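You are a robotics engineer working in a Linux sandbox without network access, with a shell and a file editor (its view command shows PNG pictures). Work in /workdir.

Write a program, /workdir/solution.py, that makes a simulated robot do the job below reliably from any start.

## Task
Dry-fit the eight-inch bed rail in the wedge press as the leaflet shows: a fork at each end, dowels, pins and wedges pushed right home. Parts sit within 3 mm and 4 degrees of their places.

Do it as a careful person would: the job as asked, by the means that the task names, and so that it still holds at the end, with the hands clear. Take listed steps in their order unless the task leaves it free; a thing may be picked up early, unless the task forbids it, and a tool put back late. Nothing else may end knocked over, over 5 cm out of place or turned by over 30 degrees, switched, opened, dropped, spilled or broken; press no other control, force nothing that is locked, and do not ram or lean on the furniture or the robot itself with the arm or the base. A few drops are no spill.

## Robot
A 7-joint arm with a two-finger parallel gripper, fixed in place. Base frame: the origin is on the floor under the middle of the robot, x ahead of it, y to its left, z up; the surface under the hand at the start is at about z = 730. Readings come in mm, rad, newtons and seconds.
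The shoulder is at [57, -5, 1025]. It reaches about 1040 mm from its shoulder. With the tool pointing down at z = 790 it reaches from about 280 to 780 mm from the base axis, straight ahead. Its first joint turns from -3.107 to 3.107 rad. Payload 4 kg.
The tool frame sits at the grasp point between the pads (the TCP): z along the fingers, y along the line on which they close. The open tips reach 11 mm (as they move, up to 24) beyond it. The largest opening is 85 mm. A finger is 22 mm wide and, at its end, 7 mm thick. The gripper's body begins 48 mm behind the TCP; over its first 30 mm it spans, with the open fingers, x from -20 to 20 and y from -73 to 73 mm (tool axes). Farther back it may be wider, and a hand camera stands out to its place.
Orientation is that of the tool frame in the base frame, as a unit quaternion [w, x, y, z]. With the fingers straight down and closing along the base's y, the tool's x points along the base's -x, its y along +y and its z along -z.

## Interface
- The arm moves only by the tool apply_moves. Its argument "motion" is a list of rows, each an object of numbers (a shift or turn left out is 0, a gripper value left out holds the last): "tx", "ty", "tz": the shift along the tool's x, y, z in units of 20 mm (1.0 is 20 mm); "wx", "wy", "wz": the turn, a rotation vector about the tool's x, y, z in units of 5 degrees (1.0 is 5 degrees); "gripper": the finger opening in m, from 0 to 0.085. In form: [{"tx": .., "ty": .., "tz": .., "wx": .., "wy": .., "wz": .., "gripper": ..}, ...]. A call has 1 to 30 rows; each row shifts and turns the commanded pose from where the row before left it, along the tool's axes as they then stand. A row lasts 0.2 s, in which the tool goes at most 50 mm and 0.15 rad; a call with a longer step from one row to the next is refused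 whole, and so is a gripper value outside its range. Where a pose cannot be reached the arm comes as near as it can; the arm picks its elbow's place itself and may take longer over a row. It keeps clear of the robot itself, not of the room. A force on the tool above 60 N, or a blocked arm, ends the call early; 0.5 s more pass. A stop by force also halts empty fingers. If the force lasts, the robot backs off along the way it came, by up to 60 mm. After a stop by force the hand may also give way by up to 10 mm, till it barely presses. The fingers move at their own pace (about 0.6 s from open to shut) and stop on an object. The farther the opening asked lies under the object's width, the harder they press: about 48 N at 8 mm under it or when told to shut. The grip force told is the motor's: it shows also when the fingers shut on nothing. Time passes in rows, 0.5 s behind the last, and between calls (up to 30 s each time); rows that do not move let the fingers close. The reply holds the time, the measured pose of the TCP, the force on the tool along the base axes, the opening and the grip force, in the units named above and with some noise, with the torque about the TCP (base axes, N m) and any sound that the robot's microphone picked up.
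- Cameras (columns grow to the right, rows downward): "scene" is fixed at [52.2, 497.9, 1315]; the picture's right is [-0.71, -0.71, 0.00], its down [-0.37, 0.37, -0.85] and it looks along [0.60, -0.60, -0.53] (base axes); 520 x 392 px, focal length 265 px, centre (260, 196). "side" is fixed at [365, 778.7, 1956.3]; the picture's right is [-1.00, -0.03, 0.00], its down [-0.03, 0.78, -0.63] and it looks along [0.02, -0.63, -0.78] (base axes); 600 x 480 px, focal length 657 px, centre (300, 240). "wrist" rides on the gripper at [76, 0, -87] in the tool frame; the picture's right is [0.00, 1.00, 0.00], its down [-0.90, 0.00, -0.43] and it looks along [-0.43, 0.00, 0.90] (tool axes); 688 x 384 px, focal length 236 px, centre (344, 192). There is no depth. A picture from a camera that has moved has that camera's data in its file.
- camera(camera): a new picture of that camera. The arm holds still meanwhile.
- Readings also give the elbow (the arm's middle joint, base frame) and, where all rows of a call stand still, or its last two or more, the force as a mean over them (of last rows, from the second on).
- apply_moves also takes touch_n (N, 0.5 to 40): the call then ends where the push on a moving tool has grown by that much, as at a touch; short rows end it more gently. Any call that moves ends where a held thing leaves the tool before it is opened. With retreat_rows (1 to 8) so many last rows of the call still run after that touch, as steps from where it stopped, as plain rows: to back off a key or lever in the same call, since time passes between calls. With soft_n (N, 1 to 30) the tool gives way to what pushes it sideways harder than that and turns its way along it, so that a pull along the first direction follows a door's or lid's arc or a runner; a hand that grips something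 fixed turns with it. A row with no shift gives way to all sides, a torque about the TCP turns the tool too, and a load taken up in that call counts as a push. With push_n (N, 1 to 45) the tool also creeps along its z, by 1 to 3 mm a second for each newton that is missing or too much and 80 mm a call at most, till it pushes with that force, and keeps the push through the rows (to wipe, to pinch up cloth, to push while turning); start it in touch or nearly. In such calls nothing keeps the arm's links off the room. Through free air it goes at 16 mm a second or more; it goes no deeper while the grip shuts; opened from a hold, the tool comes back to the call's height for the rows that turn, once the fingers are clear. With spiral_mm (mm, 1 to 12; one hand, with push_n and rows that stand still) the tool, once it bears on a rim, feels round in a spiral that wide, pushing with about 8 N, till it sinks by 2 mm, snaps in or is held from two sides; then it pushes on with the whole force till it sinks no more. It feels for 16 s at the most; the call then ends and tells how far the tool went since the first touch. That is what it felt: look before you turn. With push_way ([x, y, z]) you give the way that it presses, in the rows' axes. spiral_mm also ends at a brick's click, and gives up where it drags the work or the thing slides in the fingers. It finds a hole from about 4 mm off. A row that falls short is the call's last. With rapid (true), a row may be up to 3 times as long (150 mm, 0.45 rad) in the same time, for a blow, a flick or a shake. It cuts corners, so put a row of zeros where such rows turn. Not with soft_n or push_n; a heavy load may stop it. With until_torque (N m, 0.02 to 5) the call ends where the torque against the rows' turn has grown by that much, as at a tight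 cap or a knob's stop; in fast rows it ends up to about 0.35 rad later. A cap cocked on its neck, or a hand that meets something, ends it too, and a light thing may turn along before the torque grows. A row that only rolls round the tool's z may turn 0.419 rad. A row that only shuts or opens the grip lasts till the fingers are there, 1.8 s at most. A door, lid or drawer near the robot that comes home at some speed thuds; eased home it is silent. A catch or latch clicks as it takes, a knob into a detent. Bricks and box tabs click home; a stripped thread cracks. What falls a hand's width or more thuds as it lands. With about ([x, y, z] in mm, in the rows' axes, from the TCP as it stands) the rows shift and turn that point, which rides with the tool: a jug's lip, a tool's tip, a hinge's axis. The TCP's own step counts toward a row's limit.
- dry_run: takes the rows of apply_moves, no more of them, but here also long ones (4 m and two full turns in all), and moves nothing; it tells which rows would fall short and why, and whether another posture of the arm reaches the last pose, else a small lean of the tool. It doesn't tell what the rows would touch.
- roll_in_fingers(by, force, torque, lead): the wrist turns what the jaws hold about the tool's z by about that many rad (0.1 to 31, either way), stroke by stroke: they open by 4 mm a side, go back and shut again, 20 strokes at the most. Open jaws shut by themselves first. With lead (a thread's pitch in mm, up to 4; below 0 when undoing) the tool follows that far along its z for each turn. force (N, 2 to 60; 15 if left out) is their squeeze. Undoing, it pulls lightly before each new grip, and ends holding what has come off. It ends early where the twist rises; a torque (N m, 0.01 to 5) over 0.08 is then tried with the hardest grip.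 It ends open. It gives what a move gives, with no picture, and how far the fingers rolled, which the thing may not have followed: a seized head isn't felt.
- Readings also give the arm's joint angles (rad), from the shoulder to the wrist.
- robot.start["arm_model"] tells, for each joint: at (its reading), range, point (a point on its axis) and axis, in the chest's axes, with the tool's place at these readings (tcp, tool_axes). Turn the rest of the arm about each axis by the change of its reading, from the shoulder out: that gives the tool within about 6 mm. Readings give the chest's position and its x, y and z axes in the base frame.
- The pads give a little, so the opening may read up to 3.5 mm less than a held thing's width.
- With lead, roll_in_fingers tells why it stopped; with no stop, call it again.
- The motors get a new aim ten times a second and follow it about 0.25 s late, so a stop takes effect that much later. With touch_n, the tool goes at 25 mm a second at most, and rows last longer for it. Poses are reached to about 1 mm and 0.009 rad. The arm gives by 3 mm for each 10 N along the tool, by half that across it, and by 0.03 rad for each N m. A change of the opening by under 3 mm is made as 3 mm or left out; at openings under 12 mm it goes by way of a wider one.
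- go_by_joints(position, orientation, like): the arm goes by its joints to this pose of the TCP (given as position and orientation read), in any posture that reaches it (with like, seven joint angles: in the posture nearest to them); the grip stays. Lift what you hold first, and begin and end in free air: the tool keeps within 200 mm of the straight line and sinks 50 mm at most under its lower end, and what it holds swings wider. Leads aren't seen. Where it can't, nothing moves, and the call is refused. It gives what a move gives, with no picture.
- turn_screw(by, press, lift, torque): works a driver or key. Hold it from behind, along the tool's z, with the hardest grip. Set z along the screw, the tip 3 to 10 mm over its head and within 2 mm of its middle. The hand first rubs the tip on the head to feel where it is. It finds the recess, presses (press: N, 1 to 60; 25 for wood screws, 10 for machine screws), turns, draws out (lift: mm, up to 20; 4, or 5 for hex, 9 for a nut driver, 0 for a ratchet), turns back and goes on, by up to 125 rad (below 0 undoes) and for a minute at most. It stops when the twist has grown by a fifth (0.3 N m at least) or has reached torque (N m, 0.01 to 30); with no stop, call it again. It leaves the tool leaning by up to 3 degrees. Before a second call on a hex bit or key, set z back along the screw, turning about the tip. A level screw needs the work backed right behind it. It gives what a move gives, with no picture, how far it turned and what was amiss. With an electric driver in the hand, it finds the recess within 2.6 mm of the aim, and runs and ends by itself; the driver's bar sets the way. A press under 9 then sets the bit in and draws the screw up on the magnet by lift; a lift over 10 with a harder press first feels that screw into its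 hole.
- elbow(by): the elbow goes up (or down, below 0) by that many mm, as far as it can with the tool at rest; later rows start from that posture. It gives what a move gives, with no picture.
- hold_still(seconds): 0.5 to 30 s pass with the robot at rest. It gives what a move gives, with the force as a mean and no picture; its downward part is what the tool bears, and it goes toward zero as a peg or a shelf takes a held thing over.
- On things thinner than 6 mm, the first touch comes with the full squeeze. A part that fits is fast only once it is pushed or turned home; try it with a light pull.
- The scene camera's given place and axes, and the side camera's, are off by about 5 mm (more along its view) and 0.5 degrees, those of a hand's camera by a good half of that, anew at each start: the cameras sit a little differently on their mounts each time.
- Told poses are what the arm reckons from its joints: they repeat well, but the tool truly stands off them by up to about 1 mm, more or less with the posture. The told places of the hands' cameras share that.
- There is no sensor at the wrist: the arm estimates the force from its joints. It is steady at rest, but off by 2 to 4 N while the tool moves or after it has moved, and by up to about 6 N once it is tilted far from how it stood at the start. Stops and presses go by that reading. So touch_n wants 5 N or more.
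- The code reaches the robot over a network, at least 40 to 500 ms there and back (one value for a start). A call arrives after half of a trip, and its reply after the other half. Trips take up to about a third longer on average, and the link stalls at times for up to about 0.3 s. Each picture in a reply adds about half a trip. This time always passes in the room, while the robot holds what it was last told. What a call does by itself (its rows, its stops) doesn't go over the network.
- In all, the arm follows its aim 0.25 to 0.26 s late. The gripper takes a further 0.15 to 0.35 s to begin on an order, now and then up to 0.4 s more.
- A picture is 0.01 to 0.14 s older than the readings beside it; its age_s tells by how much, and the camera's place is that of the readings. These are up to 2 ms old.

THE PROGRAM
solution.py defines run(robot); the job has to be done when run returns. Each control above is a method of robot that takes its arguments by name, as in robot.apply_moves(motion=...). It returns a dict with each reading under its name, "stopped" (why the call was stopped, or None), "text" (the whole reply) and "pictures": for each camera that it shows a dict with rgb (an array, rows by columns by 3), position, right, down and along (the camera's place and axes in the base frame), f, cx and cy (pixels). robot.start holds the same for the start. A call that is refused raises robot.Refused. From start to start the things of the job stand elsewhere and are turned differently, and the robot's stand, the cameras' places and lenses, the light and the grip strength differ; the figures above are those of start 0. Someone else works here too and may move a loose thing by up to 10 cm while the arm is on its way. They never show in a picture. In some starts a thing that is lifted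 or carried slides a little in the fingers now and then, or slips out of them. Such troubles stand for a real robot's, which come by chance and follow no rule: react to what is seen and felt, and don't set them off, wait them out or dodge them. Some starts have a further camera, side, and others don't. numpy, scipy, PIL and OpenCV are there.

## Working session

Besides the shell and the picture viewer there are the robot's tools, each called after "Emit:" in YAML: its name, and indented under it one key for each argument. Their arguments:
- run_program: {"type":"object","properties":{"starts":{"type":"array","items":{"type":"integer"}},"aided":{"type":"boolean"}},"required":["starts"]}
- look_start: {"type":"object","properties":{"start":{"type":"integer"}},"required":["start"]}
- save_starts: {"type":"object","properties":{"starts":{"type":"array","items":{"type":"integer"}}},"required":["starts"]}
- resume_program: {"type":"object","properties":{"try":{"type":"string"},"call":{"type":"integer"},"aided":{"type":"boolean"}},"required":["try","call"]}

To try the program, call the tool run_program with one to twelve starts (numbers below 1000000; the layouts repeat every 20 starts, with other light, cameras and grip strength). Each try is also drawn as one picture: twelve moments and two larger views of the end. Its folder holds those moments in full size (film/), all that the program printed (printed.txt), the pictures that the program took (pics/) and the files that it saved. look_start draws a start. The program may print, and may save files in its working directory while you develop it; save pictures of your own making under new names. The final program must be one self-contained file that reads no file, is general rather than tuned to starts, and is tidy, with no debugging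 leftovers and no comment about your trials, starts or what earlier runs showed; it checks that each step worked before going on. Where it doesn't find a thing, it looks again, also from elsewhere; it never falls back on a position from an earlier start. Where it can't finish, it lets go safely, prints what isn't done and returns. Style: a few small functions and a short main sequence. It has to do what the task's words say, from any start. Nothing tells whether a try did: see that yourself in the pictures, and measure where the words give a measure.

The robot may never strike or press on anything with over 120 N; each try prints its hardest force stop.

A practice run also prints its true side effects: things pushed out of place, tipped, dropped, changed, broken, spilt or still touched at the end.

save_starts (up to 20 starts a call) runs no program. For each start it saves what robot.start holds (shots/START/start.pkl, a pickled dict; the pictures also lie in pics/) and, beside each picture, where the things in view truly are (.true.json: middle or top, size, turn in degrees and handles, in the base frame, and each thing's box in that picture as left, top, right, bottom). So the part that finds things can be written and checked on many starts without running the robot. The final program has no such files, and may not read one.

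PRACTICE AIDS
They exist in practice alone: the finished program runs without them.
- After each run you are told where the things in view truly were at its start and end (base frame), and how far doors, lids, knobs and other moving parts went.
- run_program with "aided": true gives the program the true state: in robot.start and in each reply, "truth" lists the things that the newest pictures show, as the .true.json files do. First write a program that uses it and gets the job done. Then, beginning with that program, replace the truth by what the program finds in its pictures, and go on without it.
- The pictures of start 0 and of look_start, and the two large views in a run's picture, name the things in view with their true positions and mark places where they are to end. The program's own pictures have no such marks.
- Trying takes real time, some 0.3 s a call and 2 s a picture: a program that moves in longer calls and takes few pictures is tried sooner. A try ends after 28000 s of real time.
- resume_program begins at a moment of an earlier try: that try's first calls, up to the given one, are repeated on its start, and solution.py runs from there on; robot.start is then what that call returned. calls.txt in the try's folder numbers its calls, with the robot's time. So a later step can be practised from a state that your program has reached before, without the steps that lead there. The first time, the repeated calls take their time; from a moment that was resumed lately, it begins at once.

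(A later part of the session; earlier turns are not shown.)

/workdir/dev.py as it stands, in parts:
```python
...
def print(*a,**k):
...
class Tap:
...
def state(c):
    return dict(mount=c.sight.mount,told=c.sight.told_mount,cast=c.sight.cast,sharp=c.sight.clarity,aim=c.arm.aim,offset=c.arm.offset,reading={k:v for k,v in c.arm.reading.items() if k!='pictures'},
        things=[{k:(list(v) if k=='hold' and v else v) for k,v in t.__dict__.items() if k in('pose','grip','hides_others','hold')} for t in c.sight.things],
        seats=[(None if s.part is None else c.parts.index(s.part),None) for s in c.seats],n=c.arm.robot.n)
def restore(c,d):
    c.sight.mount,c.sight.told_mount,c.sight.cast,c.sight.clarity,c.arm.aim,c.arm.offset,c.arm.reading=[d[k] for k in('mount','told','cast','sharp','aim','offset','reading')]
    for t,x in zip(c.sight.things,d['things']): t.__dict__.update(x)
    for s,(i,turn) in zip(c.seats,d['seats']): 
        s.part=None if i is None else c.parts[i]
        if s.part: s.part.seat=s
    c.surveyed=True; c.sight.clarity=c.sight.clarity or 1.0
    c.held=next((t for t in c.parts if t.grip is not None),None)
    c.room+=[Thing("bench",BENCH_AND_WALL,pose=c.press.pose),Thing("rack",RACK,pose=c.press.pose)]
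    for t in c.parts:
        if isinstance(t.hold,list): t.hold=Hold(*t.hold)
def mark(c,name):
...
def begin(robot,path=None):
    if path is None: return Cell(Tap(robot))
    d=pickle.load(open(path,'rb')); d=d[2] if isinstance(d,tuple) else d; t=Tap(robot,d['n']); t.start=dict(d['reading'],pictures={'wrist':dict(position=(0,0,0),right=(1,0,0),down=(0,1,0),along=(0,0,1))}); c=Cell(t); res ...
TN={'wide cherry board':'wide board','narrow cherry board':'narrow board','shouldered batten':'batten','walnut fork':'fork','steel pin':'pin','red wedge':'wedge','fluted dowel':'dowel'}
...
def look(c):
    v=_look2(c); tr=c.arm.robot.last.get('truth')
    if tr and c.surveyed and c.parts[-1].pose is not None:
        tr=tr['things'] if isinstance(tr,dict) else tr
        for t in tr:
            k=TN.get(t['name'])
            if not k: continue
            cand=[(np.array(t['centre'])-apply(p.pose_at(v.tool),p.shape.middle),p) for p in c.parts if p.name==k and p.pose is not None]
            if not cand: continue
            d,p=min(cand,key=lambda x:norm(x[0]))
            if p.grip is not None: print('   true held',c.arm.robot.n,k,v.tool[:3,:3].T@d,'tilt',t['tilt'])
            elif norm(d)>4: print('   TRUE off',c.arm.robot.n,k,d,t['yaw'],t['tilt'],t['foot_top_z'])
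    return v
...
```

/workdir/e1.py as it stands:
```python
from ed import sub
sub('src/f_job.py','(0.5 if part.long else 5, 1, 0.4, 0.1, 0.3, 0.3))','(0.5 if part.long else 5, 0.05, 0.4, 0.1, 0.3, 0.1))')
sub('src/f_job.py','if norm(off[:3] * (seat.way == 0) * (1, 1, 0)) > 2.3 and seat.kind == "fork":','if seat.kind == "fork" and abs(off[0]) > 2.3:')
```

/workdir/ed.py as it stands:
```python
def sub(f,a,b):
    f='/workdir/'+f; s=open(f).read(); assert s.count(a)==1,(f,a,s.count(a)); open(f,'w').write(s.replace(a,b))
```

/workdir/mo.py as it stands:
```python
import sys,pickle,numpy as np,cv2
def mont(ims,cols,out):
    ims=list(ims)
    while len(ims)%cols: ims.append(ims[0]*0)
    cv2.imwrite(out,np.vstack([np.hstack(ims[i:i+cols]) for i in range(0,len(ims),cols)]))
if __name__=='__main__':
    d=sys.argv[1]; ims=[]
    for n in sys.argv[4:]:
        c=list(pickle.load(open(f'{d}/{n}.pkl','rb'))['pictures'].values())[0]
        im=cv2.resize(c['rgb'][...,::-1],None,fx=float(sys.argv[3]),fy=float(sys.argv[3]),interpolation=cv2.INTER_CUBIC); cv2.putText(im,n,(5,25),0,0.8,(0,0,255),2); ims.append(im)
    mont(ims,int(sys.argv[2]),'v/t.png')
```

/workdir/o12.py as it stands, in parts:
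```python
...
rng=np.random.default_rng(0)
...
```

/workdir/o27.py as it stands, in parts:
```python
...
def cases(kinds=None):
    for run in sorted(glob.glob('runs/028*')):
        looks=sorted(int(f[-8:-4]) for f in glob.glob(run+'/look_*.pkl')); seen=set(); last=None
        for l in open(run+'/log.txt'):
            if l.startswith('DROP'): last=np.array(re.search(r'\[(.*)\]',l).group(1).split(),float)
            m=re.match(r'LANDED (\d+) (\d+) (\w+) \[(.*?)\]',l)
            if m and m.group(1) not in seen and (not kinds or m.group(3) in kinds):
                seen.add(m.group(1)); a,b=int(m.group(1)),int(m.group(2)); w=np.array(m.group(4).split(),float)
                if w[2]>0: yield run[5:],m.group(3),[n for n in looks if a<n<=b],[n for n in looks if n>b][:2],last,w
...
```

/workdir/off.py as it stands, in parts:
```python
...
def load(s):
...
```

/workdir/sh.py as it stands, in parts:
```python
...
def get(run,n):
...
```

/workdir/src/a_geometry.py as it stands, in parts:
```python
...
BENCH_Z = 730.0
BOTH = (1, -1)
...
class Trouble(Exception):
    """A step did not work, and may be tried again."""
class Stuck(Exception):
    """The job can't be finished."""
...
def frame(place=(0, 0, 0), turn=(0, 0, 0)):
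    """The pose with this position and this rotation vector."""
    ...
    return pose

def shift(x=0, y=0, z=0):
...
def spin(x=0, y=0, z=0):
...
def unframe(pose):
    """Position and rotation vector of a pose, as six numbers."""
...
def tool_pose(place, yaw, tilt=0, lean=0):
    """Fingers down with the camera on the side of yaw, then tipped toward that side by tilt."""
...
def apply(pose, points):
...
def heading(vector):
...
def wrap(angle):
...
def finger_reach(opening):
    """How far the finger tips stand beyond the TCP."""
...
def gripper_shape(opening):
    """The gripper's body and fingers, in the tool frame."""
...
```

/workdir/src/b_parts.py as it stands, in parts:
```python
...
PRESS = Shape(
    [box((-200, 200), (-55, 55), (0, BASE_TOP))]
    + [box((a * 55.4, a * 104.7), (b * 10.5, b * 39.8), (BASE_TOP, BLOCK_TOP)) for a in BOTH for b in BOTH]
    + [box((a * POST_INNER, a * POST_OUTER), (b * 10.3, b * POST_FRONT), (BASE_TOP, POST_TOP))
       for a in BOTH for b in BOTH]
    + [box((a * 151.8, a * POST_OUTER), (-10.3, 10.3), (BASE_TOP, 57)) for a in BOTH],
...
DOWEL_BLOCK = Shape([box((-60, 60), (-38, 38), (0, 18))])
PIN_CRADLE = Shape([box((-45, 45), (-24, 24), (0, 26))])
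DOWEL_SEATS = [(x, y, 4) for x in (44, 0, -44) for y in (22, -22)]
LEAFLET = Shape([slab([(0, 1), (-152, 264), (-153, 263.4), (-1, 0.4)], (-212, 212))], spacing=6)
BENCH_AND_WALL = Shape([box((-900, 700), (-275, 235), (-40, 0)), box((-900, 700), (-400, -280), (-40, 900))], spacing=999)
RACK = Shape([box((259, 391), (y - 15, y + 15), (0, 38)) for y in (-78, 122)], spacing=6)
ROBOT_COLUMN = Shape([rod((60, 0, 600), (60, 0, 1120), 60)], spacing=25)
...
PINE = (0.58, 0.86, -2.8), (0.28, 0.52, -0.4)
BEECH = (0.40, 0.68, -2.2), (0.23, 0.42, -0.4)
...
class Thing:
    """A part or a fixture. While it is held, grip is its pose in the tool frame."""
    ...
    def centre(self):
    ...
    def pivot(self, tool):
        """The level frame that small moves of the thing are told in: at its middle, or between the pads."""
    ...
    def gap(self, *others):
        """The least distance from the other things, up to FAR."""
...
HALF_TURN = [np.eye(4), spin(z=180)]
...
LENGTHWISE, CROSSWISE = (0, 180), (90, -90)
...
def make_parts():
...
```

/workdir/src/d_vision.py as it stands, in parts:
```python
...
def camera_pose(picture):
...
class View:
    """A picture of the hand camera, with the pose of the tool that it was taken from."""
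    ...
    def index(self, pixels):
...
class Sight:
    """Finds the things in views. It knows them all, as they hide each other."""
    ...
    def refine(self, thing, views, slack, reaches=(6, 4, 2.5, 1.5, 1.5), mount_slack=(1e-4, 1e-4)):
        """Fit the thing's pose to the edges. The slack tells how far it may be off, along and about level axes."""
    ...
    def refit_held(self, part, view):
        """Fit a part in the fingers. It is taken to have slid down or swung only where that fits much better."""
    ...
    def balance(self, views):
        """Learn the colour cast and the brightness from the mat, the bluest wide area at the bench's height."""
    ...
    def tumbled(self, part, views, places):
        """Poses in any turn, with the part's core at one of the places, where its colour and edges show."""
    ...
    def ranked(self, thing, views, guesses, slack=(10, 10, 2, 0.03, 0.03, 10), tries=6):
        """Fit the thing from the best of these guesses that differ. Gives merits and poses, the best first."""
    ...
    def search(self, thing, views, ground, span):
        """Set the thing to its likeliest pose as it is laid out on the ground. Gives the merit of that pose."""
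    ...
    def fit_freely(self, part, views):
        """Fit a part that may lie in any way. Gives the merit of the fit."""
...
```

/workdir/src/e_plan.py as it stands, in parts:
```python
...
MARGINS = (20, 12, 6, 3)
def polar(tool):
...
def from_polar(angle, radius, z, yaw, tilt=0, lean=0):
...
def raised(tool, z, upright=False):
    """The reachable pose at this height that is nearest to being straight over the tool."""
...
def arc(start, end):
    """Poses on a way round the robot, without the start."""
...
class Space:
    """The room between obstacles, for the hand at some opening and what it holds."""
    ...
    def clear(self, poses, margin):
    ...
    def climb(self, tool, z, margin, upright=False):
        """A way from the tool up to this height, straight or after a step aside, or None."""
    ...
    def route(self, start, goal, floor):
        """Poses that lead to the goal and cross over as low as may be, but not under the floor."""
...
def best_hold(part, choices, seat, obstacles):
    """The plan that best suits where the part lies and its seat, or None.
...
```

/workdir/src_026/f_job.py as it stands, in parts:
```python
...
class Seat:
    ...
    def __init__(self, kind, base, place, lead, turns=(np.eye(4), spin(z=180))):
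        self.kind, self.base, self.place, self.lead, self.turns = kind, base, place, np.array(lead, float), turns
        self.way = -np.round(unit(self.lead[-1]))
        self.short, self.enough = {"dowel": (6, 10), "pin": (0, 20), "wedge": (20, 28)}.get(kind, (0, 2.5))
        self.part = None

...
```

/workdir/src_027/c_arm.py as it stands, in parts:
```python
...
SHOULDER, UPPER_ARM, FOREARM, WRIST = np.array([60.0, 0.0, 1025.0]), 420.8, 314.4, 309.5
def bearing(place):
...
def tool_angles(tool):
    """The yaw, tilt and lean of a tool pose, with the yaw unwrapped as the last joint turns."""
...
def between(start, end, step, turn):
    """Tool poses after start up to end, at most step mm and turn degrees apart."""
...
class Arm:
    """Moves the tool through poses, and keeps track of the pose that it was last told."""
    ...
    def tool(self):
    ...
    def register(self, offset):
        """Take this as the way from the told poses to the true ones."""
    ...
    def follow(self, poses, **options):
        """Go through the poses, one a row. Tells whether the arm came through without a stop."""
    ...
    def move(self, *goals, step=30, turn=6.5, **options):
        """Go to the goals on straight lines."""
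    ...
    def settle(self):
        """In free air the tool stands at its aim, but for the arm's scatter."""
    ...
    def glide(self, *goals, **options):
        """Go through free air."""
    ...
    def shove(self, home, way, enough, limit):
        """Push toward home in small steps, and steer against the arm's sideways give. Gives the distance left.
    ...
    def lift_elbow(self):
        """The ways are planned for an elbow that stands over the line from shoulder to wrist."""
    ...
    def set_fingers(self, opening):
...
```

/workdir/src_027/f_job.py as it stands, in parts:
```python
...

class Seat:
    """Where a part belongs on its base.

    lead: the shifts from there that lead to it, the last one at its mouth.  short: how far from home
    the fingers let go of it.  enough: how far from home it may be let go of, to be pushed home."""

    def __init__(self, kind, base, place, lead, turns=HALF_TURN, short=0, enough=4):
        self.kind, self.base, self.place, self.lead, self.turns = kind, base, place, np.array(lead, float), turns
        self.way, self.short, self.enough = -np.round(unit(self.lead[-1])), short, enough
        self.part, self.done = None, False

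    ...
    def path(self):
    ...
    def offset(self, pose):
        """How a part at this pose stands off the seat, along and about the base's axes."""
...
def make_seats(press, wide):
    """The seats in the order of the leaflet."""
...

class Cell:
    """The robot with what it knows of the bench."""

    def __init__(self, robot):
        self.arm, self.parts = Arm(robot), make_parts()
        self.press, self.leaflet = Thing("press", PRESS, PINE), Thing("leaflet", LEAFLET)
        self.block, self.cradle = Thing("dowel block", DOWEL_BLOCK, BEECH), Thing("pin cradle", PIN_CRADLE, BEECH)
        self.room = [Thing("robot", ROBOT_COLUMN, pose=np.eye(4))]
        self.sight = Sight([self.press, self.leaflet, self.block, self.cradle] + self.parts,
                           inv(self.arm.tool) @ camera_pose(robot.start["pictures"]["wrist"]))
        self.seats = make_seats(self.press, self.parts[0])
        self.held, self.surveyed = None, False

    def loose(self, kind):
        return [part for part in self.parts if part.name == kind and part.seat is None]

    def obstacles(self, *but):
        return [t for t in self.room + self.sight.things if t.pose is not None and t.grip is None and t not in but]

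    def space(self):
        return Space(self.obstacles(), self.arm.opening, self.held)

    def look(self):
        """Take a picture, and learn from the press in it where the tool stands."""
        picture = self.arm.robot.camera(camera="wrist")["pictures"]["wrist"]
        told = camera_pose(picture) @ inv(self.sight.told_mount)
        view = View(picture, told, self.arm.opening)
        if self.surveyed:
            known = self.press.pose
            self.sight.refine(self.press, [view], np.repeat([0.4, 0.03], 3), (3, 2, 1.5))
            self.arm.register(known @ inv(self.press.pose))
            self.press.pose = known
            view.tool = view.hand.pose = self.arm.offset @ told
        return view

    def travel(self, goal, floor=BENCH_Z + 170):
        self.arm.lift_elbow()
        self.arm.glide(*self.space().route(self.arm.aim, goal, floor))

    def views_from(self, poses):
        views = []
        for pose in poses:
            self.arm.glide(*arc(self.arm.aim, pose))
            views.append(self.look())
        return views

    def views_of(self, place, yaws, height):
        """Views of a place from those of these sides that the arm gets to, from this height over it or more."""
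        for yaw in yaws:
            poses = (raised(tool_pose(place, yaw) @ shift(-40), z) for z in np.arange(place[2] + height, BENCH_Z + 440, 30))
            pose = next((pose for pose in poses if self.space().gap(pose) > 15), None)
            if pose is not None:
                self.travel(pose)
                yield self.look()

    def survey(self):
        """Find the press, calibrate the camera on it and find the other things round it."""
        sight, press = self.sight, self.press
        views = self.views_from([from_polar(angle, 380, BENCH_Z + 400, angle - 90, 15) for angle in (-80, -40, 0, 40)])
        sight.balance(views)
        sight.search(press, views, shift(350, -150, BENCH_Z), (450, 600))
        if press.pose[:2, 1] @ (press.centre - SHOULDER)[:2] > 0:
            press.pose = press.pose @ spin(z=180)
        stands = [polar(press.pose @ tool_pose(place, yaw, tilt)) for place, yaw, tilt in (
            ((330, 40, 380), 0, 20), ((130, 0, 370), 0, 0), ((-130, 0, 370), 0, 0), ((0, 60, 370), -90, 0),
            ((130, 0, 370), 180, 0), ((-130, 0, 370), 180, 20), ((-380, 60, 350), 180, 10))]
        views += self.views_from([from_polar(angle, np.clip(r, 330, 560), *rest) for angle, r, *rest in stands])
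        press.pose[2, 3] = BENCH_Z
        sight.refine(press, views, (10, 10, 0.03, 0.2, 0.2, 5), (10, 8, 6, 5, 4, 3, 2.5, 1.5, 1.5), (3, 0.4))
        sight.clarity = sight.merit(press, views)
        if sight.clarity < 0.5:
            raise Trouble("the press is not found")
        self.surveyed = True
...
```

```bash
cd /workdir; python - <<'E'
s=open('src/f_job.py').read()
seat=s[s.index('class Seat:'):s.index('class Cell:')]
seat=seat.replace('self.part, self.done = None, False','self.part = None')
open('src/f_cell.py','w').write('''
# ---------------------------------------------------------------- the work cell

'''+seat+'''class Cell:
    """The robot with what it knows of the bench."""

    def __init__(self, robot):
        self.arm, self.parts = Arm(robot), make_parts()
        self.press, self.leaflet = Thing("press", PRESS, PINE), Thing("leaflet", LEAFLET)
        self.block, self.cradle = Thing("dowel block", DOWEL_BLOCK, BEECH), Thing("pin cradle", PIN_CRADLE, BEECH)
        self.room = [Thing("robot", ROBOT_COLUMN, pose=np.eye(4))]
        self.sight = Sight([self.press, self.leaflet, self.block, self.cradle] + self.parts,
                           inv(self.arm.tool) @ camera_pose(robot.start["pictures"]["wrist"]))
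        self.seats = make_seats(self.press, self.parts[0])
        self.held, self.first_views = None, []

    @property
    def slipped(self):
        return self.held is not None and self.arm.opening < self.held.hold.width - 4.5

    def loose(self, kind):
        return [part for part in self.parts if part.name == kind and all(seat.part is not part for seat in self.seats)]

    def obstacles(self, *but):
        return [t for t in self.room + self.sight.things if t.pose is not None and t.grip is None and t not in but]

    def space(self):
        return Space(self.obstacles(), self.arm.opening, self.held)

    def tool_at(self, seat, away=(0, 0, 0)):
        """The tool pose that has the held part this far from its seat."""
        return seat.pose(away) @ inv(self.held.grip)

    def shifted_to(self, seat, away):
        """The aim that brings the held part there by a mere shift, as the arm scatters anew with each turn."""
        aim = self.arm.aim.copy()
        aim[:3, 3] = seat.pose(away)[:3, 3] - self.arm.tool[:3, :3] @ self.held.grip[:3, 3]
        return aim

    def travel(self, goal, floor=BENCH_Z + 170):
        self.arm.lift_elbow()
        self.arm.glide(*self.space().route(self.arm.aim, goal, floor))

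    def look(self):
        """Take a picture, and learn from the press in it where the tool stands."""
        picture = self.arm.robot.camera(camera="wrist")["pictures"]["wrist"]
        told = camera_pose(picture) @ inv(self.sight.told_mount)
        view = View(picture, told, self.arm.opening)
        if self.first_views:
            known = self.press.pose
            self.sight.refine(self.press, [view], np.repeat([0.4, 0.03], 3), (3, 2, 1.5))
            self.arm.register(known @ inv(self.press.pose))
            self.press.pose = known
            view.tool = view.hand.pose = self.arm.offset @ told
        return view

    def views_from(self, poses):
        for pose in poses:
            self.arm.glide(*arc(self.arm.aim, pose))
            yield self.look()

    def views_of(self, place, height, yaws=None):
        """Views of a place from this height over it or more, from those sides that the arm gets to."""
        for yaw in bearing(place) + np.array([135, 45, -45, -135]) if yaws is None else yaws:
            poses = (raised(tool_pose(place, yaw) @ shift(0.4 * (z - place[2]) - 60), z)
                     for z in np.arange(min(place[2] + height, BENCH_Z + 400), BENCH_Z + 440, 30))
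            pose = next((pose for pose in poses if self.space().gap(pose) > 15), None)
            if pose is not None:
                self.travel(pose)
                yield self.look()

    def places(self):
        """Places from over which the whole bench is seen."""
        return apply(self.press.pose, [(-350, 70, 0), (-90, 90, 0), (170, 90, 0), (300, -90, 0), (40, -150, 0)])
''')
E
rm src/f_job.py
cat > src/g_find.py <<'E'

# ---------------------------------------------------------------- finding things

def find_press(cell):
    """Find the press and calibrate the camera on it. Gives the views that were taken."""
    sight, press = cell.sight, cell.press
    for radius, angles in ((380, (-80, -40, 0, 40)), (440, (60, 20, -20, -60, -100)), (340, (-130, -70, -10, 50, 110))):
        views = list(cell.views_from(from_polar(angle, radius, BENCH_Z + 400, angle - 90, 15) for angle in angles))
        sight.mount, sight.clarity = sight.told_mount, 1.0
        sight.balance(views)
        merit = sight.search(press, views, shift(300, -100, BENCH_Z), (500, 700))
        print("  press", merit) #D
        if merit < 0.25:
            continue
        if press.pose[:2, 1] @ (press.centre - SHOULDER)[:2] > 0:
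            press.pose = press.pose @ spin(z=180)
        stands = [polar(press.pose @ tool_pose(place, yaw, tilt)) for place, yaw, tilt in (
            ((330, 40, 380), 0, 20), ((130, 0, 370), 0, 0), ((-130, 0, 370), 0, 0), ((0, 60, 370), -90, 0),
            ((130, 0, 370), 180, 0), ((-130, 0, 370), 180, 20), ((-380, 60, 350), 180, 10))]
        views += cell.views_from(from_polar(angle, np.clip(r, 330, 560), *rest) for angle, r, *rest in stands)
        press.pose[2, 3] = BENCH_Z
        sight.refine(press, views, (10, 10, 0.03, 0.2, 0.2, 5), (10, 8, 6, 5, 4, 3, 2.5, 1.5, 1.5), (3, 0.4))
        sight.clarity = sight.merit(press, views)
        if sight.clarity > 0.5:
            return views
    raise Stuck("the press is not found")


def survey(cell):
    """Find the press and the things round it, with further views for what isn't seen at once."""
    sight, views = cell.sight, find_press(cell)
    ground, places = cell.press.pose, list(cell.places())
    cell.first_views = views
    cell.room += [Thing("bench", BENCH_AND_WALL, pose=ground), Thing("rack", RACK, pose=ground)]
    cell.leaflet.pose = sight.ranked(cell.leaflet, views, [(1, ground @ shift(x, -80)) for x in range(-520, -300, 12)],
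                                     tries=20)[0][1]
    for thing in [cell.block, cell.cradle] + [part for part in cell.parts if part.name != "dowel"]:
        while sight.search(thing, views, ground @ shift(-50), (600, 300)) < 0.42:
            thing.pose = None
            if not places:
                raise Stuck(f"the {thing.name} is not found")
            views += cell.views_of(places.pop(), 340)
        print("  found", thing.name, round(sight.merit(thing, views), 2), unframe(inv(ground) @ thing.pose)) #D
        cell.block.hides_others = cell.cradle.hides_others = False
    for dowel, place in zip(cell.loose("dowel"), DOWEL_SEATS):
        dowel.pose = cell.block.pose @ frame(place)


def lose(part):
    part.lost = True
    raise Trouble(f"the {part.name} is not where it was")


def confirm(cell, part, view, ends=True):
    """Refit a part where it was seen last. The ends of a long one may be out of view."""
    before = part.pose
    cell.sight.refine(part, [view], (10 if ends else 0.1, 10, 0.3, 0.03, 0.03, 10))
    merit = min(cell.sight.merit(part, [view], axis) for axis in (None, 0 if ends and part.long else None))
    print("   sees", cell.arm.robot.n, part.name, round(merit, 2), unframe(inv(before) @ part.pose)) #D
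    if merit < 0.38:
        part.pose = before
        lose(part)


def landing(cell, part):
    """The pose that the part has when it has dropped straight down."""
    falling, obstacles = copy.copy(part), cell.obstacles(part)
    while falling.gap(*obstacles) > -1.5 and falling.centre[2] > BENCH_Z:
        falling.pose = shift(z=-1.5) @ falling.pose
    return shift(z=2) @ falling.pose


def likely_poses(cell, part, views, place, hints):
    """Poses of a part near this place: as hinted or flat on the bench, else on other things or leaning on them."""
    sight, obstacles = cell.sight, cell.obstacles(part)
    guesses = [guess for rest in part.lies + [part.rest]
               for guess in sight.guesses(part, views, frame(place), (170 + part.shape.radius,) * 2, rest)]
    fits = sight.ranked(part, views, [(1, pose) for pose in hints] + guesses, tries=10)
    print("   flat", [(round(m, 2), apply(inv(cell.press.pose) @ p, part.shape.middle).round()) for m, p in fits[:3]]) #D
    yield from (pose for merit, pose in fits[:2] if merit > 0.42)
    if not part.long:
        places = place + np.mgrid[-170:171:4, -170:171:4, 4.5:110:4].reshape(3, -1).T
        fits = []
        for merit, part.pose in sight.ranked(part, views, sight.tumbled(part, views, places), (5, 5, 5, 10, 10, 10), 30):
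            if abs(part.gap(*obstacles)) < 6:
                fits.append((merit - sight.merit(part, cell.first_views), part.pose))
        fits.sort(key=lambda fit: -fit[0])
        print("   tumbled", [(round(m, 2), apply(inv(cell.press.pose) @ p, part.shape.middle).round()) for m, p in fits[:3]]) #D
        yield from (pose for merit, pose in fits[:2] if merit > 0.15)


def find(cell, part):
    """Look for a part that has been moved or has fallen: round where it was seen last, then all over the bench."""
    sight, last = cell.sight, np.r_[part.centre[:2], BENCH_Z]
    hints = [pose for pose in (part.pose, landing(cell, part), part.origin) if pose is not None]
    cell.travel(raised(cell.arm.aim, BENCH_Z + 360, True))
    cell.arm.set_fingers(85)
    for place in [last] + sorted(cell.places(), key=lambda place: norm(place - last)):
        part.pose = None
        views = list(cell.views_of(place, 330))
        for part.pose in likely_poses(cell, part, views, place, hints) if views else ():
            close = list(cell.views_of(part.centre, 70 + 1.2 * part.shape.radius))
            merit = sight.fit_freely(part, close + views)
            print("  find", cell.arm.robot.n, part.name, round(merit, 2), round(part.gap(*cell.obstacles(part)), 1), apply(inv(cell.press.pose), part.centre), part.pose[2, :3]) #D
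            if merit > 0.6 and abs(part.gap(*cell.obstacles(part)) + (9 if part.name == "dowel" else 0)) < 12:
                part.lost = False
                return
    part.pose = None
    raise Stuck(f"the {part.name} is not found")


def inspect(cell, seat):
    """See how a part stands off its seat."""
    part, before = seat.part, seat.part.pose
    for view in cell.views_of(part.centre, 130, heading(cell.press.pose[:3, 0]) + np.array([-90, 0, 180])):
        cell.sight.refine(part, [view], (2 if part.long else 5, 0.05, 1, 0.1, 0.3, 0.1))
        merit = cell.sight.merit(part, [view])
        print("  seated", cell.arm.robot.n, part.name, round(merit, 2), seat.offset(part.pose)) #D
        if merit > 0.45:
            return seat.offset(part.pose)
        part.pose = before
    lose(part)
E
cat > src/h_job.py <<'E'

# ---------------------------------------------------------------- handling parts

PECKS = ((0, 0), (0.9, 0), (-0.9, 0), (0, 1.2), (0, -1.2), (1.8, 0), (-1.8, 0))


def plan_fitting(cell, seat):
    """Choose a part for the seat and a hold for it, or None."""
    parts = cell.loose(seat.kind)
    plans = filter(None, (best_hold(part, part.holds, seat, cell.obstacles(part)) for part in parts))
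    return next(plans, None) if len(parts) > 2 else min(plans, key=lambda plan: plan.cost, default=None)


def spot(cell, part, pose):
    """A seat for setting the part down at this pose."""
    mouth = 42 if part.long else 8 if pose is not part.origin else 20
    return Seat(part.name, cell.press, inv(cell.press.pose) @ pose, [(0, 0, mouth + 32), (0, 0, mouth)], HALF_TURN[:1])


def open_poses(cell, part, rest):
    """Poses of the part on the open bench, from where it is easily gripped, the nearest first."""
    obstacles, parked = [t for t in cell.obstacles(part) if t.name != "bench"], copy.copy(part)
    space, middle = Space(cell.obstacles(part), 85), apply(rest, part.shape.middle) * (1, 1, 0)
    places = apply(cell.press.pose, np.mgrid[-520:400:40, -170:180:40, 0:1].reshape(3, -1).T)
    for place, yaw in itertools.product(sorted(places, key=lambda place: norm(place - part.centre)), range(0, 360, 45)):
        parked.pose = frame(place, (0, 0, heading(cell.press.pose[:3, 0]) + yaw)) @ frame(-middle) @ rest
        over = (tool_pose(parked.centre + (0, 0, 45), heading(parked.pose[:3, 1]) + side) for side in CROSSWISE)
        if parked.gap(*obstacles) > 28 and min(map(space.gap, over)) > 15:
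            yield parked.pose


def plan_parking(cell, part):
    """Where and how to set down a part that is hemmed in or has fallen over: upright, or else half way there."""
    obstacles = cell.obstacles(part)
    usable = [hold for hold in part.spare
              if any(Space(obstacles + [part], hold.opening).gap(part.pose @ turn @ hold.tool) > 1 for turn in part.turns)]
    for rest in part.lies[:2] if usable else ():
        for pose in itertools.islice(open_poses(cell, part, rest), 40):
            plan = best_hold(part, usable, spot(cell, part, pose), obstacles)
            if plan:
                return plan, spot(cell, part, pose)
    raise Stuck(f"the {part.name} can't be gripped")


def approach(cell, part, hold):
    """Bring the open fingers near a part, and see on the way just where it lies."""
    cell.arm.set_fingers(hold.opening)
    near = part.pose @ hold.tool @ shift(z=-45)
    if part.long:
        sides = heading(part.pose[:3, 0]) + np.array(CROSSWISE)
        views = cell.views_of(part.centre, 180, sorted(sides, key=lambda yaw: abs(wrap(yaw - bearing(part.centre)))))
    else:
        ways = (cell.space().climb(near, max(near[2, 3] + 50, BENCH_Z + 170), margin) for margin in MARGINS)
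        cell.travel(next(filter(None, ways), [near])[-1])
        views = [cell.look()]
    for view in itertools.islice(views, 1):
        confirm(cell, part, view)
    cell.travel(part.pose @ hold.tool @ shift(z=-45), 0)
    confirm(cell, part, cell.look(), not part.long)


def take(cell, plan):
    """Pick up a part."""
    arm, (_, part, part.pose, hold) = cell.arm, plan
    print("  hold", part.name, round(plan.cost, 1), tool_angles(part.pose @ hold.tool), hold.opening) #D
    approach(cell, part, hold)
    arm.move(part.pose @ hold.tool @ shift(z=-25), part.pose @ hold.tool, touch_n=10)
    if norm((arm.tool - part.pose @ hold.tool)[:3, 3]) < 3.5:
        arm.set_fingers(0)
    print("  shut", arm.opening, arm.reading["gripper_force"], arm.force) #D
    if not -4.5 < arm.opening - hold.width < 2:
        arm.set_fingers(hold.opening)
        arm.glide(arm.aim @ shift(z=-45))
        lose(part)
    view = cell.look()
    off = unframe(inv(view.tool) @ part.pose @ hold.tool)
    part.grip = frame(off[:3] * (1, 0, 1), off[3:] * (0, 1, 0)) @ inv(hold.tool)
    part.hold, part.origin, cell.held = hold, part.pose, part
    cell.sight.refine(part, [view], (part.play ** 0.5, 0.4, 1, 0.01, 0.7 * part.play, 0.1), (4, 2.5, 1.5, 1.5))
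    arm.glide(shift(z=20) @ arm.aim, step=10)
    arm.glide(shift(z=25) @ arm.aim)
    check_grip(cell)


def check_grip(cell):
    """See how the part sits in the fingers. Gives the view, and how far the part has moved in them."""
    part, before = cell.held, cell.held.grip
    if cell.slipped:
        raise Trouble(f"the {part.name} has slipped out")
    view = cell.look()
    cell.sight.refit_held(part, view)
    moved = norm(apply(part.grip, part.shape.corners) - apply(before, part.shape.corners), axis=1).max()
    print("   grip", cell.arm.robot.n, part.name, round(moved, 1), unframe(inv(before @ part.pivot(view.tool)) @ part.grip @ part.pivot(view.tool)), cell.arm.opening) #D
    if moved > 2.5: print("  SLID", cell.arm.robot.n, part.name, round(moved, 1)) #D
    return view, moved


def bring(cell, seat):
    """Carry the held part to the mouth of its seat."""
    cell.travel(cell.tool_at(seat, seat.lead[0]))
    for away in seat.lead[1:]:
        check_grip(cell)
        if not cell.arm.move(cell.tool_at(seat, away), touch_n=8):
            raise Trouble(f"the {seat.kind} met something on its way")
        cell.arm.settle()


def feel_in(cell, seat, aside):
    """Feel the held part into its seat from a little aside, as far as it goes with ease. Gives the way left."""
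    arm, part, mouth = cell.arm, cell.held, seat.lead[-1]
    view, moved = check_grip(cell)
    if seat.base is not cell.press:
        cell.sight.refine(seat.base, [view], (0.5, 0.4, 0.1, 0.05, 0.02, 0.05), (2.5, 1.5, 1.5))
    if moved > 1:
        arm.glide(cell.tool_at(seat, mouth + aside))
    print("  mouth", seat.offset(arm.tool @ part.grip) - np.r_[mouth, 0, 0, 0]) #D
    start = cell.shifted_to(seat, mouth + aside)
    goal = cell.shifted_to(seat, (mouth * (seat.way == 0) + aside) / 2 - seat.short * seat.way)
    if arm.move(start, frame(12 * seat.direction) @ start, step=1.5, touch_n=8):
        if not part.long or check_grip(cell)[1] < 3.5:
            arm.move(frame(2.5 * seat.direction) @ goal, touch_n=9)
    way_left = (goal - arm.tool)[:3, 3]
    left, entered = way_left @ seat.direction, -mouth @ seat.way - seat.short - (14 if part.long else 10)
    print("  in", seat.kind, aside, seat.offset(arm.tool @ part.grip), arm.force, str(arm.reading["stopped"])[:20]) #D
    if 4 < left < entered and norm(np.cross(way_left, seat.direction)) < 3:
        left = arm.shove(goal, seat.direction, 4, 24)
        arm.move(frame(-left * seat.direction) @ goal)
    return left + seat.short


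def enter(cell, seat):
    """Bring the held part into its seat, far enough to let go of it."""
    bring(cell, seat)
    for aside in np.array(PECKS) @ np.eye(3)[seat.way == 0][::-1]:
        if feel_in(cell, seat, aside) < seat.enough and not cell.slipped:
            return
        cell.arm.glide(cell.tool_at(seat, seat.lead[-1] + aside))
    raise Trouble(f"the {seat.kind} doesn't go in")


def let_go(cell):
    """Open the fingers and draw them clear of the part."""
    arm, part, cell.held = cell.arm, cell.held, None
    part.pose, part.grip = arm.tool @ part.grip, None
    arm.set_fingers(part.hold.width + 8)
    arm.glide(next(tool for tool in (arm.aim @ shift(z=-back) for back in itertools.count(25, 5))
                   if part.gap(Thing("hand", gripper_shape(0), pose=tool)) > 4))


def set_down(cell, place):
    """Set the held part down. It has to be found anew, as it may settle in another way."""
    enter(cell, place)
    cell.held.lost = True
    let_go(cell)


def empty_hand(cell):
    """After a trouble: take note of a part that has slipped out, or put the held one back."""
    part = cell.held
    if cell.slipped:
        part.pose, part.grip, part.lost, cell.held = cell.arm.tool @ part.grip, None, True, None
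    elif part is not None:
        set_down(cell, spot(cell, part, part.origin))


def plan_poke(cell, seat):
    """The best tool pose at which the shut fingers touch the back of the part when it is home."""
    back, way, tips = apply(seat.pose(), seat.part.back), seat.direction, finger_reach(0)
    along = way if seat.way[2] == 0 else cell.press.pose[:3, 0]
    space, pokes = Space(cell.obstacles(seat.part), 0), []
    for side, tilt in itertools.product(BOTH, range(-25, 26, 5)):
        yaw, slope = heading(side * along), np.tan(np.radians(side * tilt))
        if seat.way[2]:
            poke = tool_pose(back, yaw, tilt) @ shift(z=-tips - 3 * abs(slope))
        else:
            poke = tool_pose(back + 15 * (way * min(0, slope) - (0, 0, 1)), yaw, tilt) @ shift(-11.3 * side, 0, -tips)
        cost = space.cost([poke, frame(-(seat.enough + 6) * way) @ poke])
        pokes.append((cost + abs(tilt) + abs(tool_angles(poke) - tool_angles(cell.arm.aim))[0] / 60, poke))
    return min(pokes, key=lambda choice: choice[0])[1]


def press_home(cell, seat):
    """Push the part in with the shut fingers. Tells whether they felt it stop at home."""
    arm, part, way = cell.arm, seat.part, seat.direction
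    poke, left = plan_poke(cell, seat), seat.left(part.pose)
    arm.set_fingers(0)
    cell.travel(frame(-(left + 7) * way) @ poke, 0)
    for _ in range(4):
        arm.move(frame(-(min(left, 6) + 1 if seat.kind == "wedge" else left + 1) * way) @ poke, step=5)
        left = arm.shove(poke, way, 2.5, 50 if seat.way[2] else 24)
        arm.move(frame(-(max(left, 0) + 8) * way) @ poke)
        arm.settle()
        if left < 2.5:
            break
    arm.glide(shift(z=30) @ arm.aim)
    part.pose = frame(-max(left, 0) * way) @ seat.pose()
    return -4 < left < 2.5


# ---------------------------------------------------------------- the job

def place(cell, seat):
    """Put a part into the seat. One that can't be gripped for it is first set down in a better way."""
    for _ in range(4):
        for part in cell.parts:
            if part.lost:
                find(cell, part)
        plan = plan_fitting(cell, seat)
        if plan:
            take(cell, plan)
            enter(cell, seat)
            seat.part = plan.part
            return let_go(cell)
        plan, parking = plan_parking(cell, cell.loose(seat.kind)[0])
        print("  PARK", plan.part.name, parking.place[:3, 3], parking.place[2, :3]) #D
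        take(cell, plan)
        set_down(cell, parking)
    raise Stuck(f"the {seat.kind} can't be gripped for its place")


def is_home(cell, seat):
    """Push the part home where that is needed, and check it. One that stands aside is to be placed again."""
    pushed = seat.kind in ("dowel", "pin", "wedge")
    if (pushed or seat.left(seat.part.pose) > 2.5) and press_home(cell, seat) and pushed:
        return True
    if abs(inspect(cell, seat)[0]) > 2 and seat.kind == "fork":
        seat.part = None
    return seat.part is not None and not pushed and seat.left(seat.part.pose) < 2.5


def complete(cell, seat):
    """Fit a part into the seat, and try again after a trouble."""
    for _ in range(7):
        try:
            empty_hand(cell)
            if seat.part is None or seat.part.lost:
                seat.part = None
                place(cell, seat)
            if is_home(cell, seat):
                seat.part.pose = seat.part.pose if seat.kind == "wide board" else seat.pose()
                return
        except Trouble as trouble:
            print("  TROUBLE", cell.arm.robot.n, trouble, cell.arm.opening) #D
            print(f"Trying again: {trouble}.")
    raise Stuck(f"the {seat.kind} doesn't go home")


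def withdraw(cell):
    """Set down what is still held, and take the hand up and clear."""
    arm = cell.arm
    arm.aim = arm.tool
    try:
        empty_hand(cell)
    except Trouble:
        if cell.held is not None:
            arm.move(shift(z=BENCH_Z - arm.aim[2, 3]) @ arm.aim, touch_n=8)
            let_go(cell)
    cell.travel(raised(arm.aim, BENCH_Z + 400, True))


def run(robot):
    cell = Cell(robot)
    left = list(cell.seats)
    try:
        survey(cell)
        while left:
            complete(cell, left[0])
            left.pop(0)
    except (Stuck, Trouble, robot.Refused) as reason:
        print(f"Stopped: {reason}. Not fitted: {', '.join(seat.kind for seat in left)}.")
    try:
        withdraw(cell)
    except (Trouble, robot.Refused) as reason:
        print(f"The hand is not clear: {reason}.")
E
cat > e4.py <<'E'
from ed import sub
sub('dev.py',"if k in('pose','grip','hides_others','hold')}","if k in('pose','grip','hides_others','hold','lost','origin')}")
sub('dev.py',"        if s.part: s.part.seat=s\n","")
sub('dev.py',"c.surveyed=True;","c.first_views=c.first_views or [None];")
sub('dev.py',"if tr and c.surveyed and","if tr and c.first_views and")
sub('dev.py',"c=Cell(t); restore(c,d); return c","c=Cell(t); restore(c,d); c.first_views=first_views(os.path.dirname(path)); return c")
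s=open('dev.py').read()
s+='''
def first_views(run):
    import glob
    L=[pickle.load(open(f,'rb')) for f in sorted(glob.glob(run+'/look_00[012]*.pkl'))[:11]]
    return [View(p,t,85) for p,t,d in L]
_find=find
def find(c,part):
    try: _find(c,part)
    finally:
        tr=c.arm.robot.last.get('truth') or []; tr=tr['things'] if isinstance(tr,dict) else tr
        T=[t for t in tr if TN.get(t['name'])==part.name and all(norm(np.array(t['centre'])-p.centre)>8 for p in c.parts if p is not part and p.pose is not None)]
        print('  find truth',[(apply(inv(c.press.pose),t['centre']).round(),t['tilt']) for t in T])
_complete=complete
def complete(c,s):
    i=c.seats.index(s)
    if i==0: mark(c,0)
    _complete(c,s); mark(c,i+1)
_run=run
'''
open('dev.py','w').write(s)
E
python e4.py
cat > t1.py <<'E'
def run(robot):
    _run(Tap(robot))
    for l in open('log.txt'):
        if l.startswith(('Stopped','The hand')): builtins.print(l)
E
cat > t4.py <<'E'
# drop harness: the fingers open once on the way, for the seats in DROPS
DROPS=[1,3,5,8,11,13]
_bring=bring; DONE=set()
def bring(c,seat):
    i=c.seats.index(seat) if seat in c.seats else -1
    if i in DROPS and i not in DONE:
        DONE.add(i); arm=c.arm; part=c.held; rng=np.random.default_rng(int(abs(c.press.pose[0,3])*1000)+i)
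        way=[arm.aim]+c.space().route(arm.aim,c.tool_at(seat,seat.lead[0]),BENCH_Z+170)
        ps=[p for a,b in zip(way,way[1:]) for p in between(a,b,30,6.5)]; k=int(rng.random()*len(ps))
        if k: arm.follow(ps[:k])
        arm.set_fingers(part.hold.width+14); arm.reading=arm.robot.hold_still(seconds=1); arm.set_fingers(0)
        print('  DROP',arm.robot.n,part.name,apply(inv(c.press.pose)@arm.tool@part.grip,part.shape.middle)); raise Trouble('dropped')
    _bring(c,seat)
def run(robot):
    _run(Tap(robot))
    for l in open('log.txt'):
        if l.startswith(('Stopped','The hand')): builtins.print(l)
E
sh mk.sh t4.py; cat o12.py; cat o24.py | head -30
```

```text
from sh import *
from off import true_things
import sys
rng=np.random.default_rng(0)
for s in map(int,sys.argv[1:]):
    c=Cell(Tap(R)); th=true_things(s); P=c.press.pose=th[0].pose; c.block.pose=th[1].pose; c.cradle.pose=th[2].pose; c.leaflet.pose=P@shift(-410,-80)
    c.room+=[Thing("bench",BENCH_AND_WALL,pose=P),Thing("rack",RACK,pose=P)]
    for t in th[3:]:
        k=TN[t.name]
        if k!='dowel': next(p for p in c.loose(k) if p.pose is None).pose=t.pose
    for d,pl in zip(c.loose('dowel'),DOWEL_SEATS): d.pose=c.block.pose@frame(pl)
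    aim=from_polar(-60,450,1080,-150); out=[]; t0=time.time()
    def go(plan,seat):
        global aim
        part,hold=plan.part,plan.hold; part.pose=plan.pose; g=part.pose@hold.tool; msg=f'{part.name[:3]}{plan.cost:.0f}'
        try:
            Space(c.obstacles(),hold.opening).route(aim,g@shift(z=-45),900); part.grip=inv(hold.tool)
            msg+='>' ; Space(c.obstacles(part),hold.width,part).route(shift(z=45)@g,seat.path()[0]@hold.tool,900); msg=msg[:-1]
        except Trouble: msg+='!ROUTE'
        aim=seat.pose()@hold.tool@shift(z=-35); part.grip=None; part.pose=seat.pose(); out.append(msg)
    for seat in c.seats:
        plan=c.plan(seat)
        if plan is None:
            part=c.loose(seat.kind)[0]
            try: spot,plan=c.plan_parking(part)
            except Trouble: out.append('FAIL'); part.seat=seat; part.pose=seat.pose(); continue
            out.append(f'PARK{spot.place[:2,3].round()}'); go(plan,spot); plan=c.plan(seat)
        go(plan,seat); plan.part.seat=seat
    print(s,' '.join(out),round(time.time()-t0),flush=True)
from sh import *
import re
rng=np.random.default_rng(int(sys.argv[1])); E=collections.defaultdict(list)
for r in sorted(sum([glob.glob('/workdir/runs/'+a) for a in sys.argv[2:]],[])):
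    run=r.split('/')[-1]; last=None
    for l in open(r+'/printed.txt'):
        if l.startswith('  shut'): last=None; k=0
        if l.startswith('  in '): k=9
        m=re.match(r'   grip (\d+)',l)
        if not m or k>2: continue
        k+=1; c,v,p=get(run,m[1]); part=c.held
        if part.hold.width==24: continue
        if last is None:
            _,v0,_=get(run,int(m[1])-3); c.sight.refine(part,[v0],(part.play**.5,0.4,1,0.01,0.7*part.play,0.1),(4,2.5,1.5,1.5)); last=part.grip
        part.grip=last; pv=part.pivot(v.tool)
        for d in (0,rng.uniform(4,15)):
            part.grip=last@pv@shift(z=d)@inv(pv); c.sight.refit_held(part,v); e=unframe(inv(last@pv)@part.grip@pv)
            E[part.name,d>0].append(e[[0,2,4]]); 
            if d==0: new=part.grip
            if abs(e).max()>3 and d==0: print(run[-3:],m[1],part.name,e)
        last=new
for k in sorted(E):
    e=np.abs(E[k]); print(k,len(e),'90%',np.percentile(e,90,axis=0),'max',e.max(0),'n>3',(e.max(1)>3).sum())
```

```bash
cd /workdir; python - <<'E'
from ed import sub
sub('src/g_find.py','abs(part.gap(*cell.obstacles(part)) + (9 if part.name == "dowel" else 0)) < 12','part.gap(*cell.obstacles(part)) < 5')
sub('o24.py',"/printed.txt","/log.txt")
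E
cat > o28.py <<'E'
from sh import *
c,v,p=get('027_start100',304); part=c.held; b=part.grip; pv=part.pivot(v.tool); c.sight.refit_held(part,v); print(unframe(inv(b@pv)@part.grip@pv), (part.grip-b)[:3,3])
E
python o28.py; timeout 500 python o24.py 0 '027*' > a.txt 2>&1 &
cd /workdir; cat > o29.py <<'E'
from sh import *
rng=np.random.default_rng(int(sys.argv[1])); res=collections.Counter()
runs=['027_start100','027_start102','027_start108','027_start117']
for it in range(int(sys.argv[2])):
    run=runs[it%4]; d=pickle.load(open(f'runs/{run}/state_2.pkl','rb')); c=Cell(Tap(R)); restore(c,d); part=c.loose('dowel')[0]; seat=c.seats[2]
    for p in c.loose('dowel')[1:]: p.pose=None
    P=c.press.pose
    while True:
        x,y=rng.normal((-190,50),(80,60)); part.pose=P@frame((x,y,0),(0,0,rng.uniform(0,360)))@shift(-22)@part.lies[1]
        if y<205 and part.gap(*[t for t in c.obstacles(part) if t.name!='bench'])>0.5: break
    msg=f'{run[-3:]} ({x:.0f},{y:.0f}) yaw {wrap(heading((inv(P)@part.pose)[:3,2])):.0f} gap {part.gap(*[t for t in c.obstacles(part) if t.name!="bench"]):.0f}'; t0=time.time()
    for k in range(3):
        try: plan,sp=plan_parking(c,part)
        except Stuck: msg+=' STUCK'; res['stuck']+=1; break
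        msg+=f' -> {sp.place[:2,3].round()} up{abs(sp.place[2,2]):.0f} c{plan.cost:.0f} w{plan.hold.opening}'; part.pose=sp.pose()
        if abs(sp.place[2,2])>0.9: res[k]+=1; break
    print(msg,round(time.time()-t0),flush=True)
print(res)
E
timeout 500 python o29.py 0 16; wait; cat a.txt
```

```text
[ -2.22  -0.28 -21.62  -0.    -0.16  -0.  ] [ 2.11 -0.3  21.61]
100 (-376,37) yaw -97 gap 3 STUCK 6
102 (-242,42) yaw -24 gap 3 -> [-424.  134.] up0 c47 w24 -> [-440.  150.] up1 c42 w24 40
100 281 narrow board [-0.01  0.37 -4.77  0.   -0.37 -0.01]
100 304 fork [ -2.34  -0.26 -21.48  -0.    -0.21  -0.  ]
('batten', False) 9 90% [0.   0.63 0.02] max [0.   2.88 0.09] n>3 0
('batten', True) 9 90% [0.01 3.78 0.1 ] max [0.02 6.94 0.22] n>3 1
('dowel', False) 72 90% [0.   0.06 0.  ] max [0.   0.14 0.  ] n>3 0
('dowel', True) 72 90% [0.01 0.2  0.06] max [0.01 9.45 0.06] n>3 3
('fork', False) 39 90% [0.01 0.12 0.01] max [ 2.34 21.48  0.57] n>3 1
('fork', True) 39 90% [0.9  0.83 0.82] max [ 1.6  11.    1.12] n>3 1
('narrow board', False) 12 90% [0.   0.19 0.01] max [0.01 4.77 0.37] n>3 1
('narrow board', True) 12 90% [0.03 4.71 0.32] max [ 0.05 12.17  0.45] n>3 3
('pin', False) 18 90% [0.01 0.08 0.  ] max [0.01 0.11 0.01] n>3 0
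('pin', True) 18 90% [0.1  0.21 0.72] max [0.13 0.43 1.42] n>3 0
('wedge', False) 18 90% [0.14 0.09 0.12] max [0.98 2.51 1.35] n>3 0
('wedge', True) 18 90% [0.61 1.06 0.46] max [0.76 1.64 1.3 ] n>3 0
('wide board', False) 12 90% [0.02 0.05 0.01] max [0.03 0.07 0.01] n>3 0
('wide board', True) 12 90% [0.07 0.06 0.16] max [0.16 0.13 0.19] n>3 0
```

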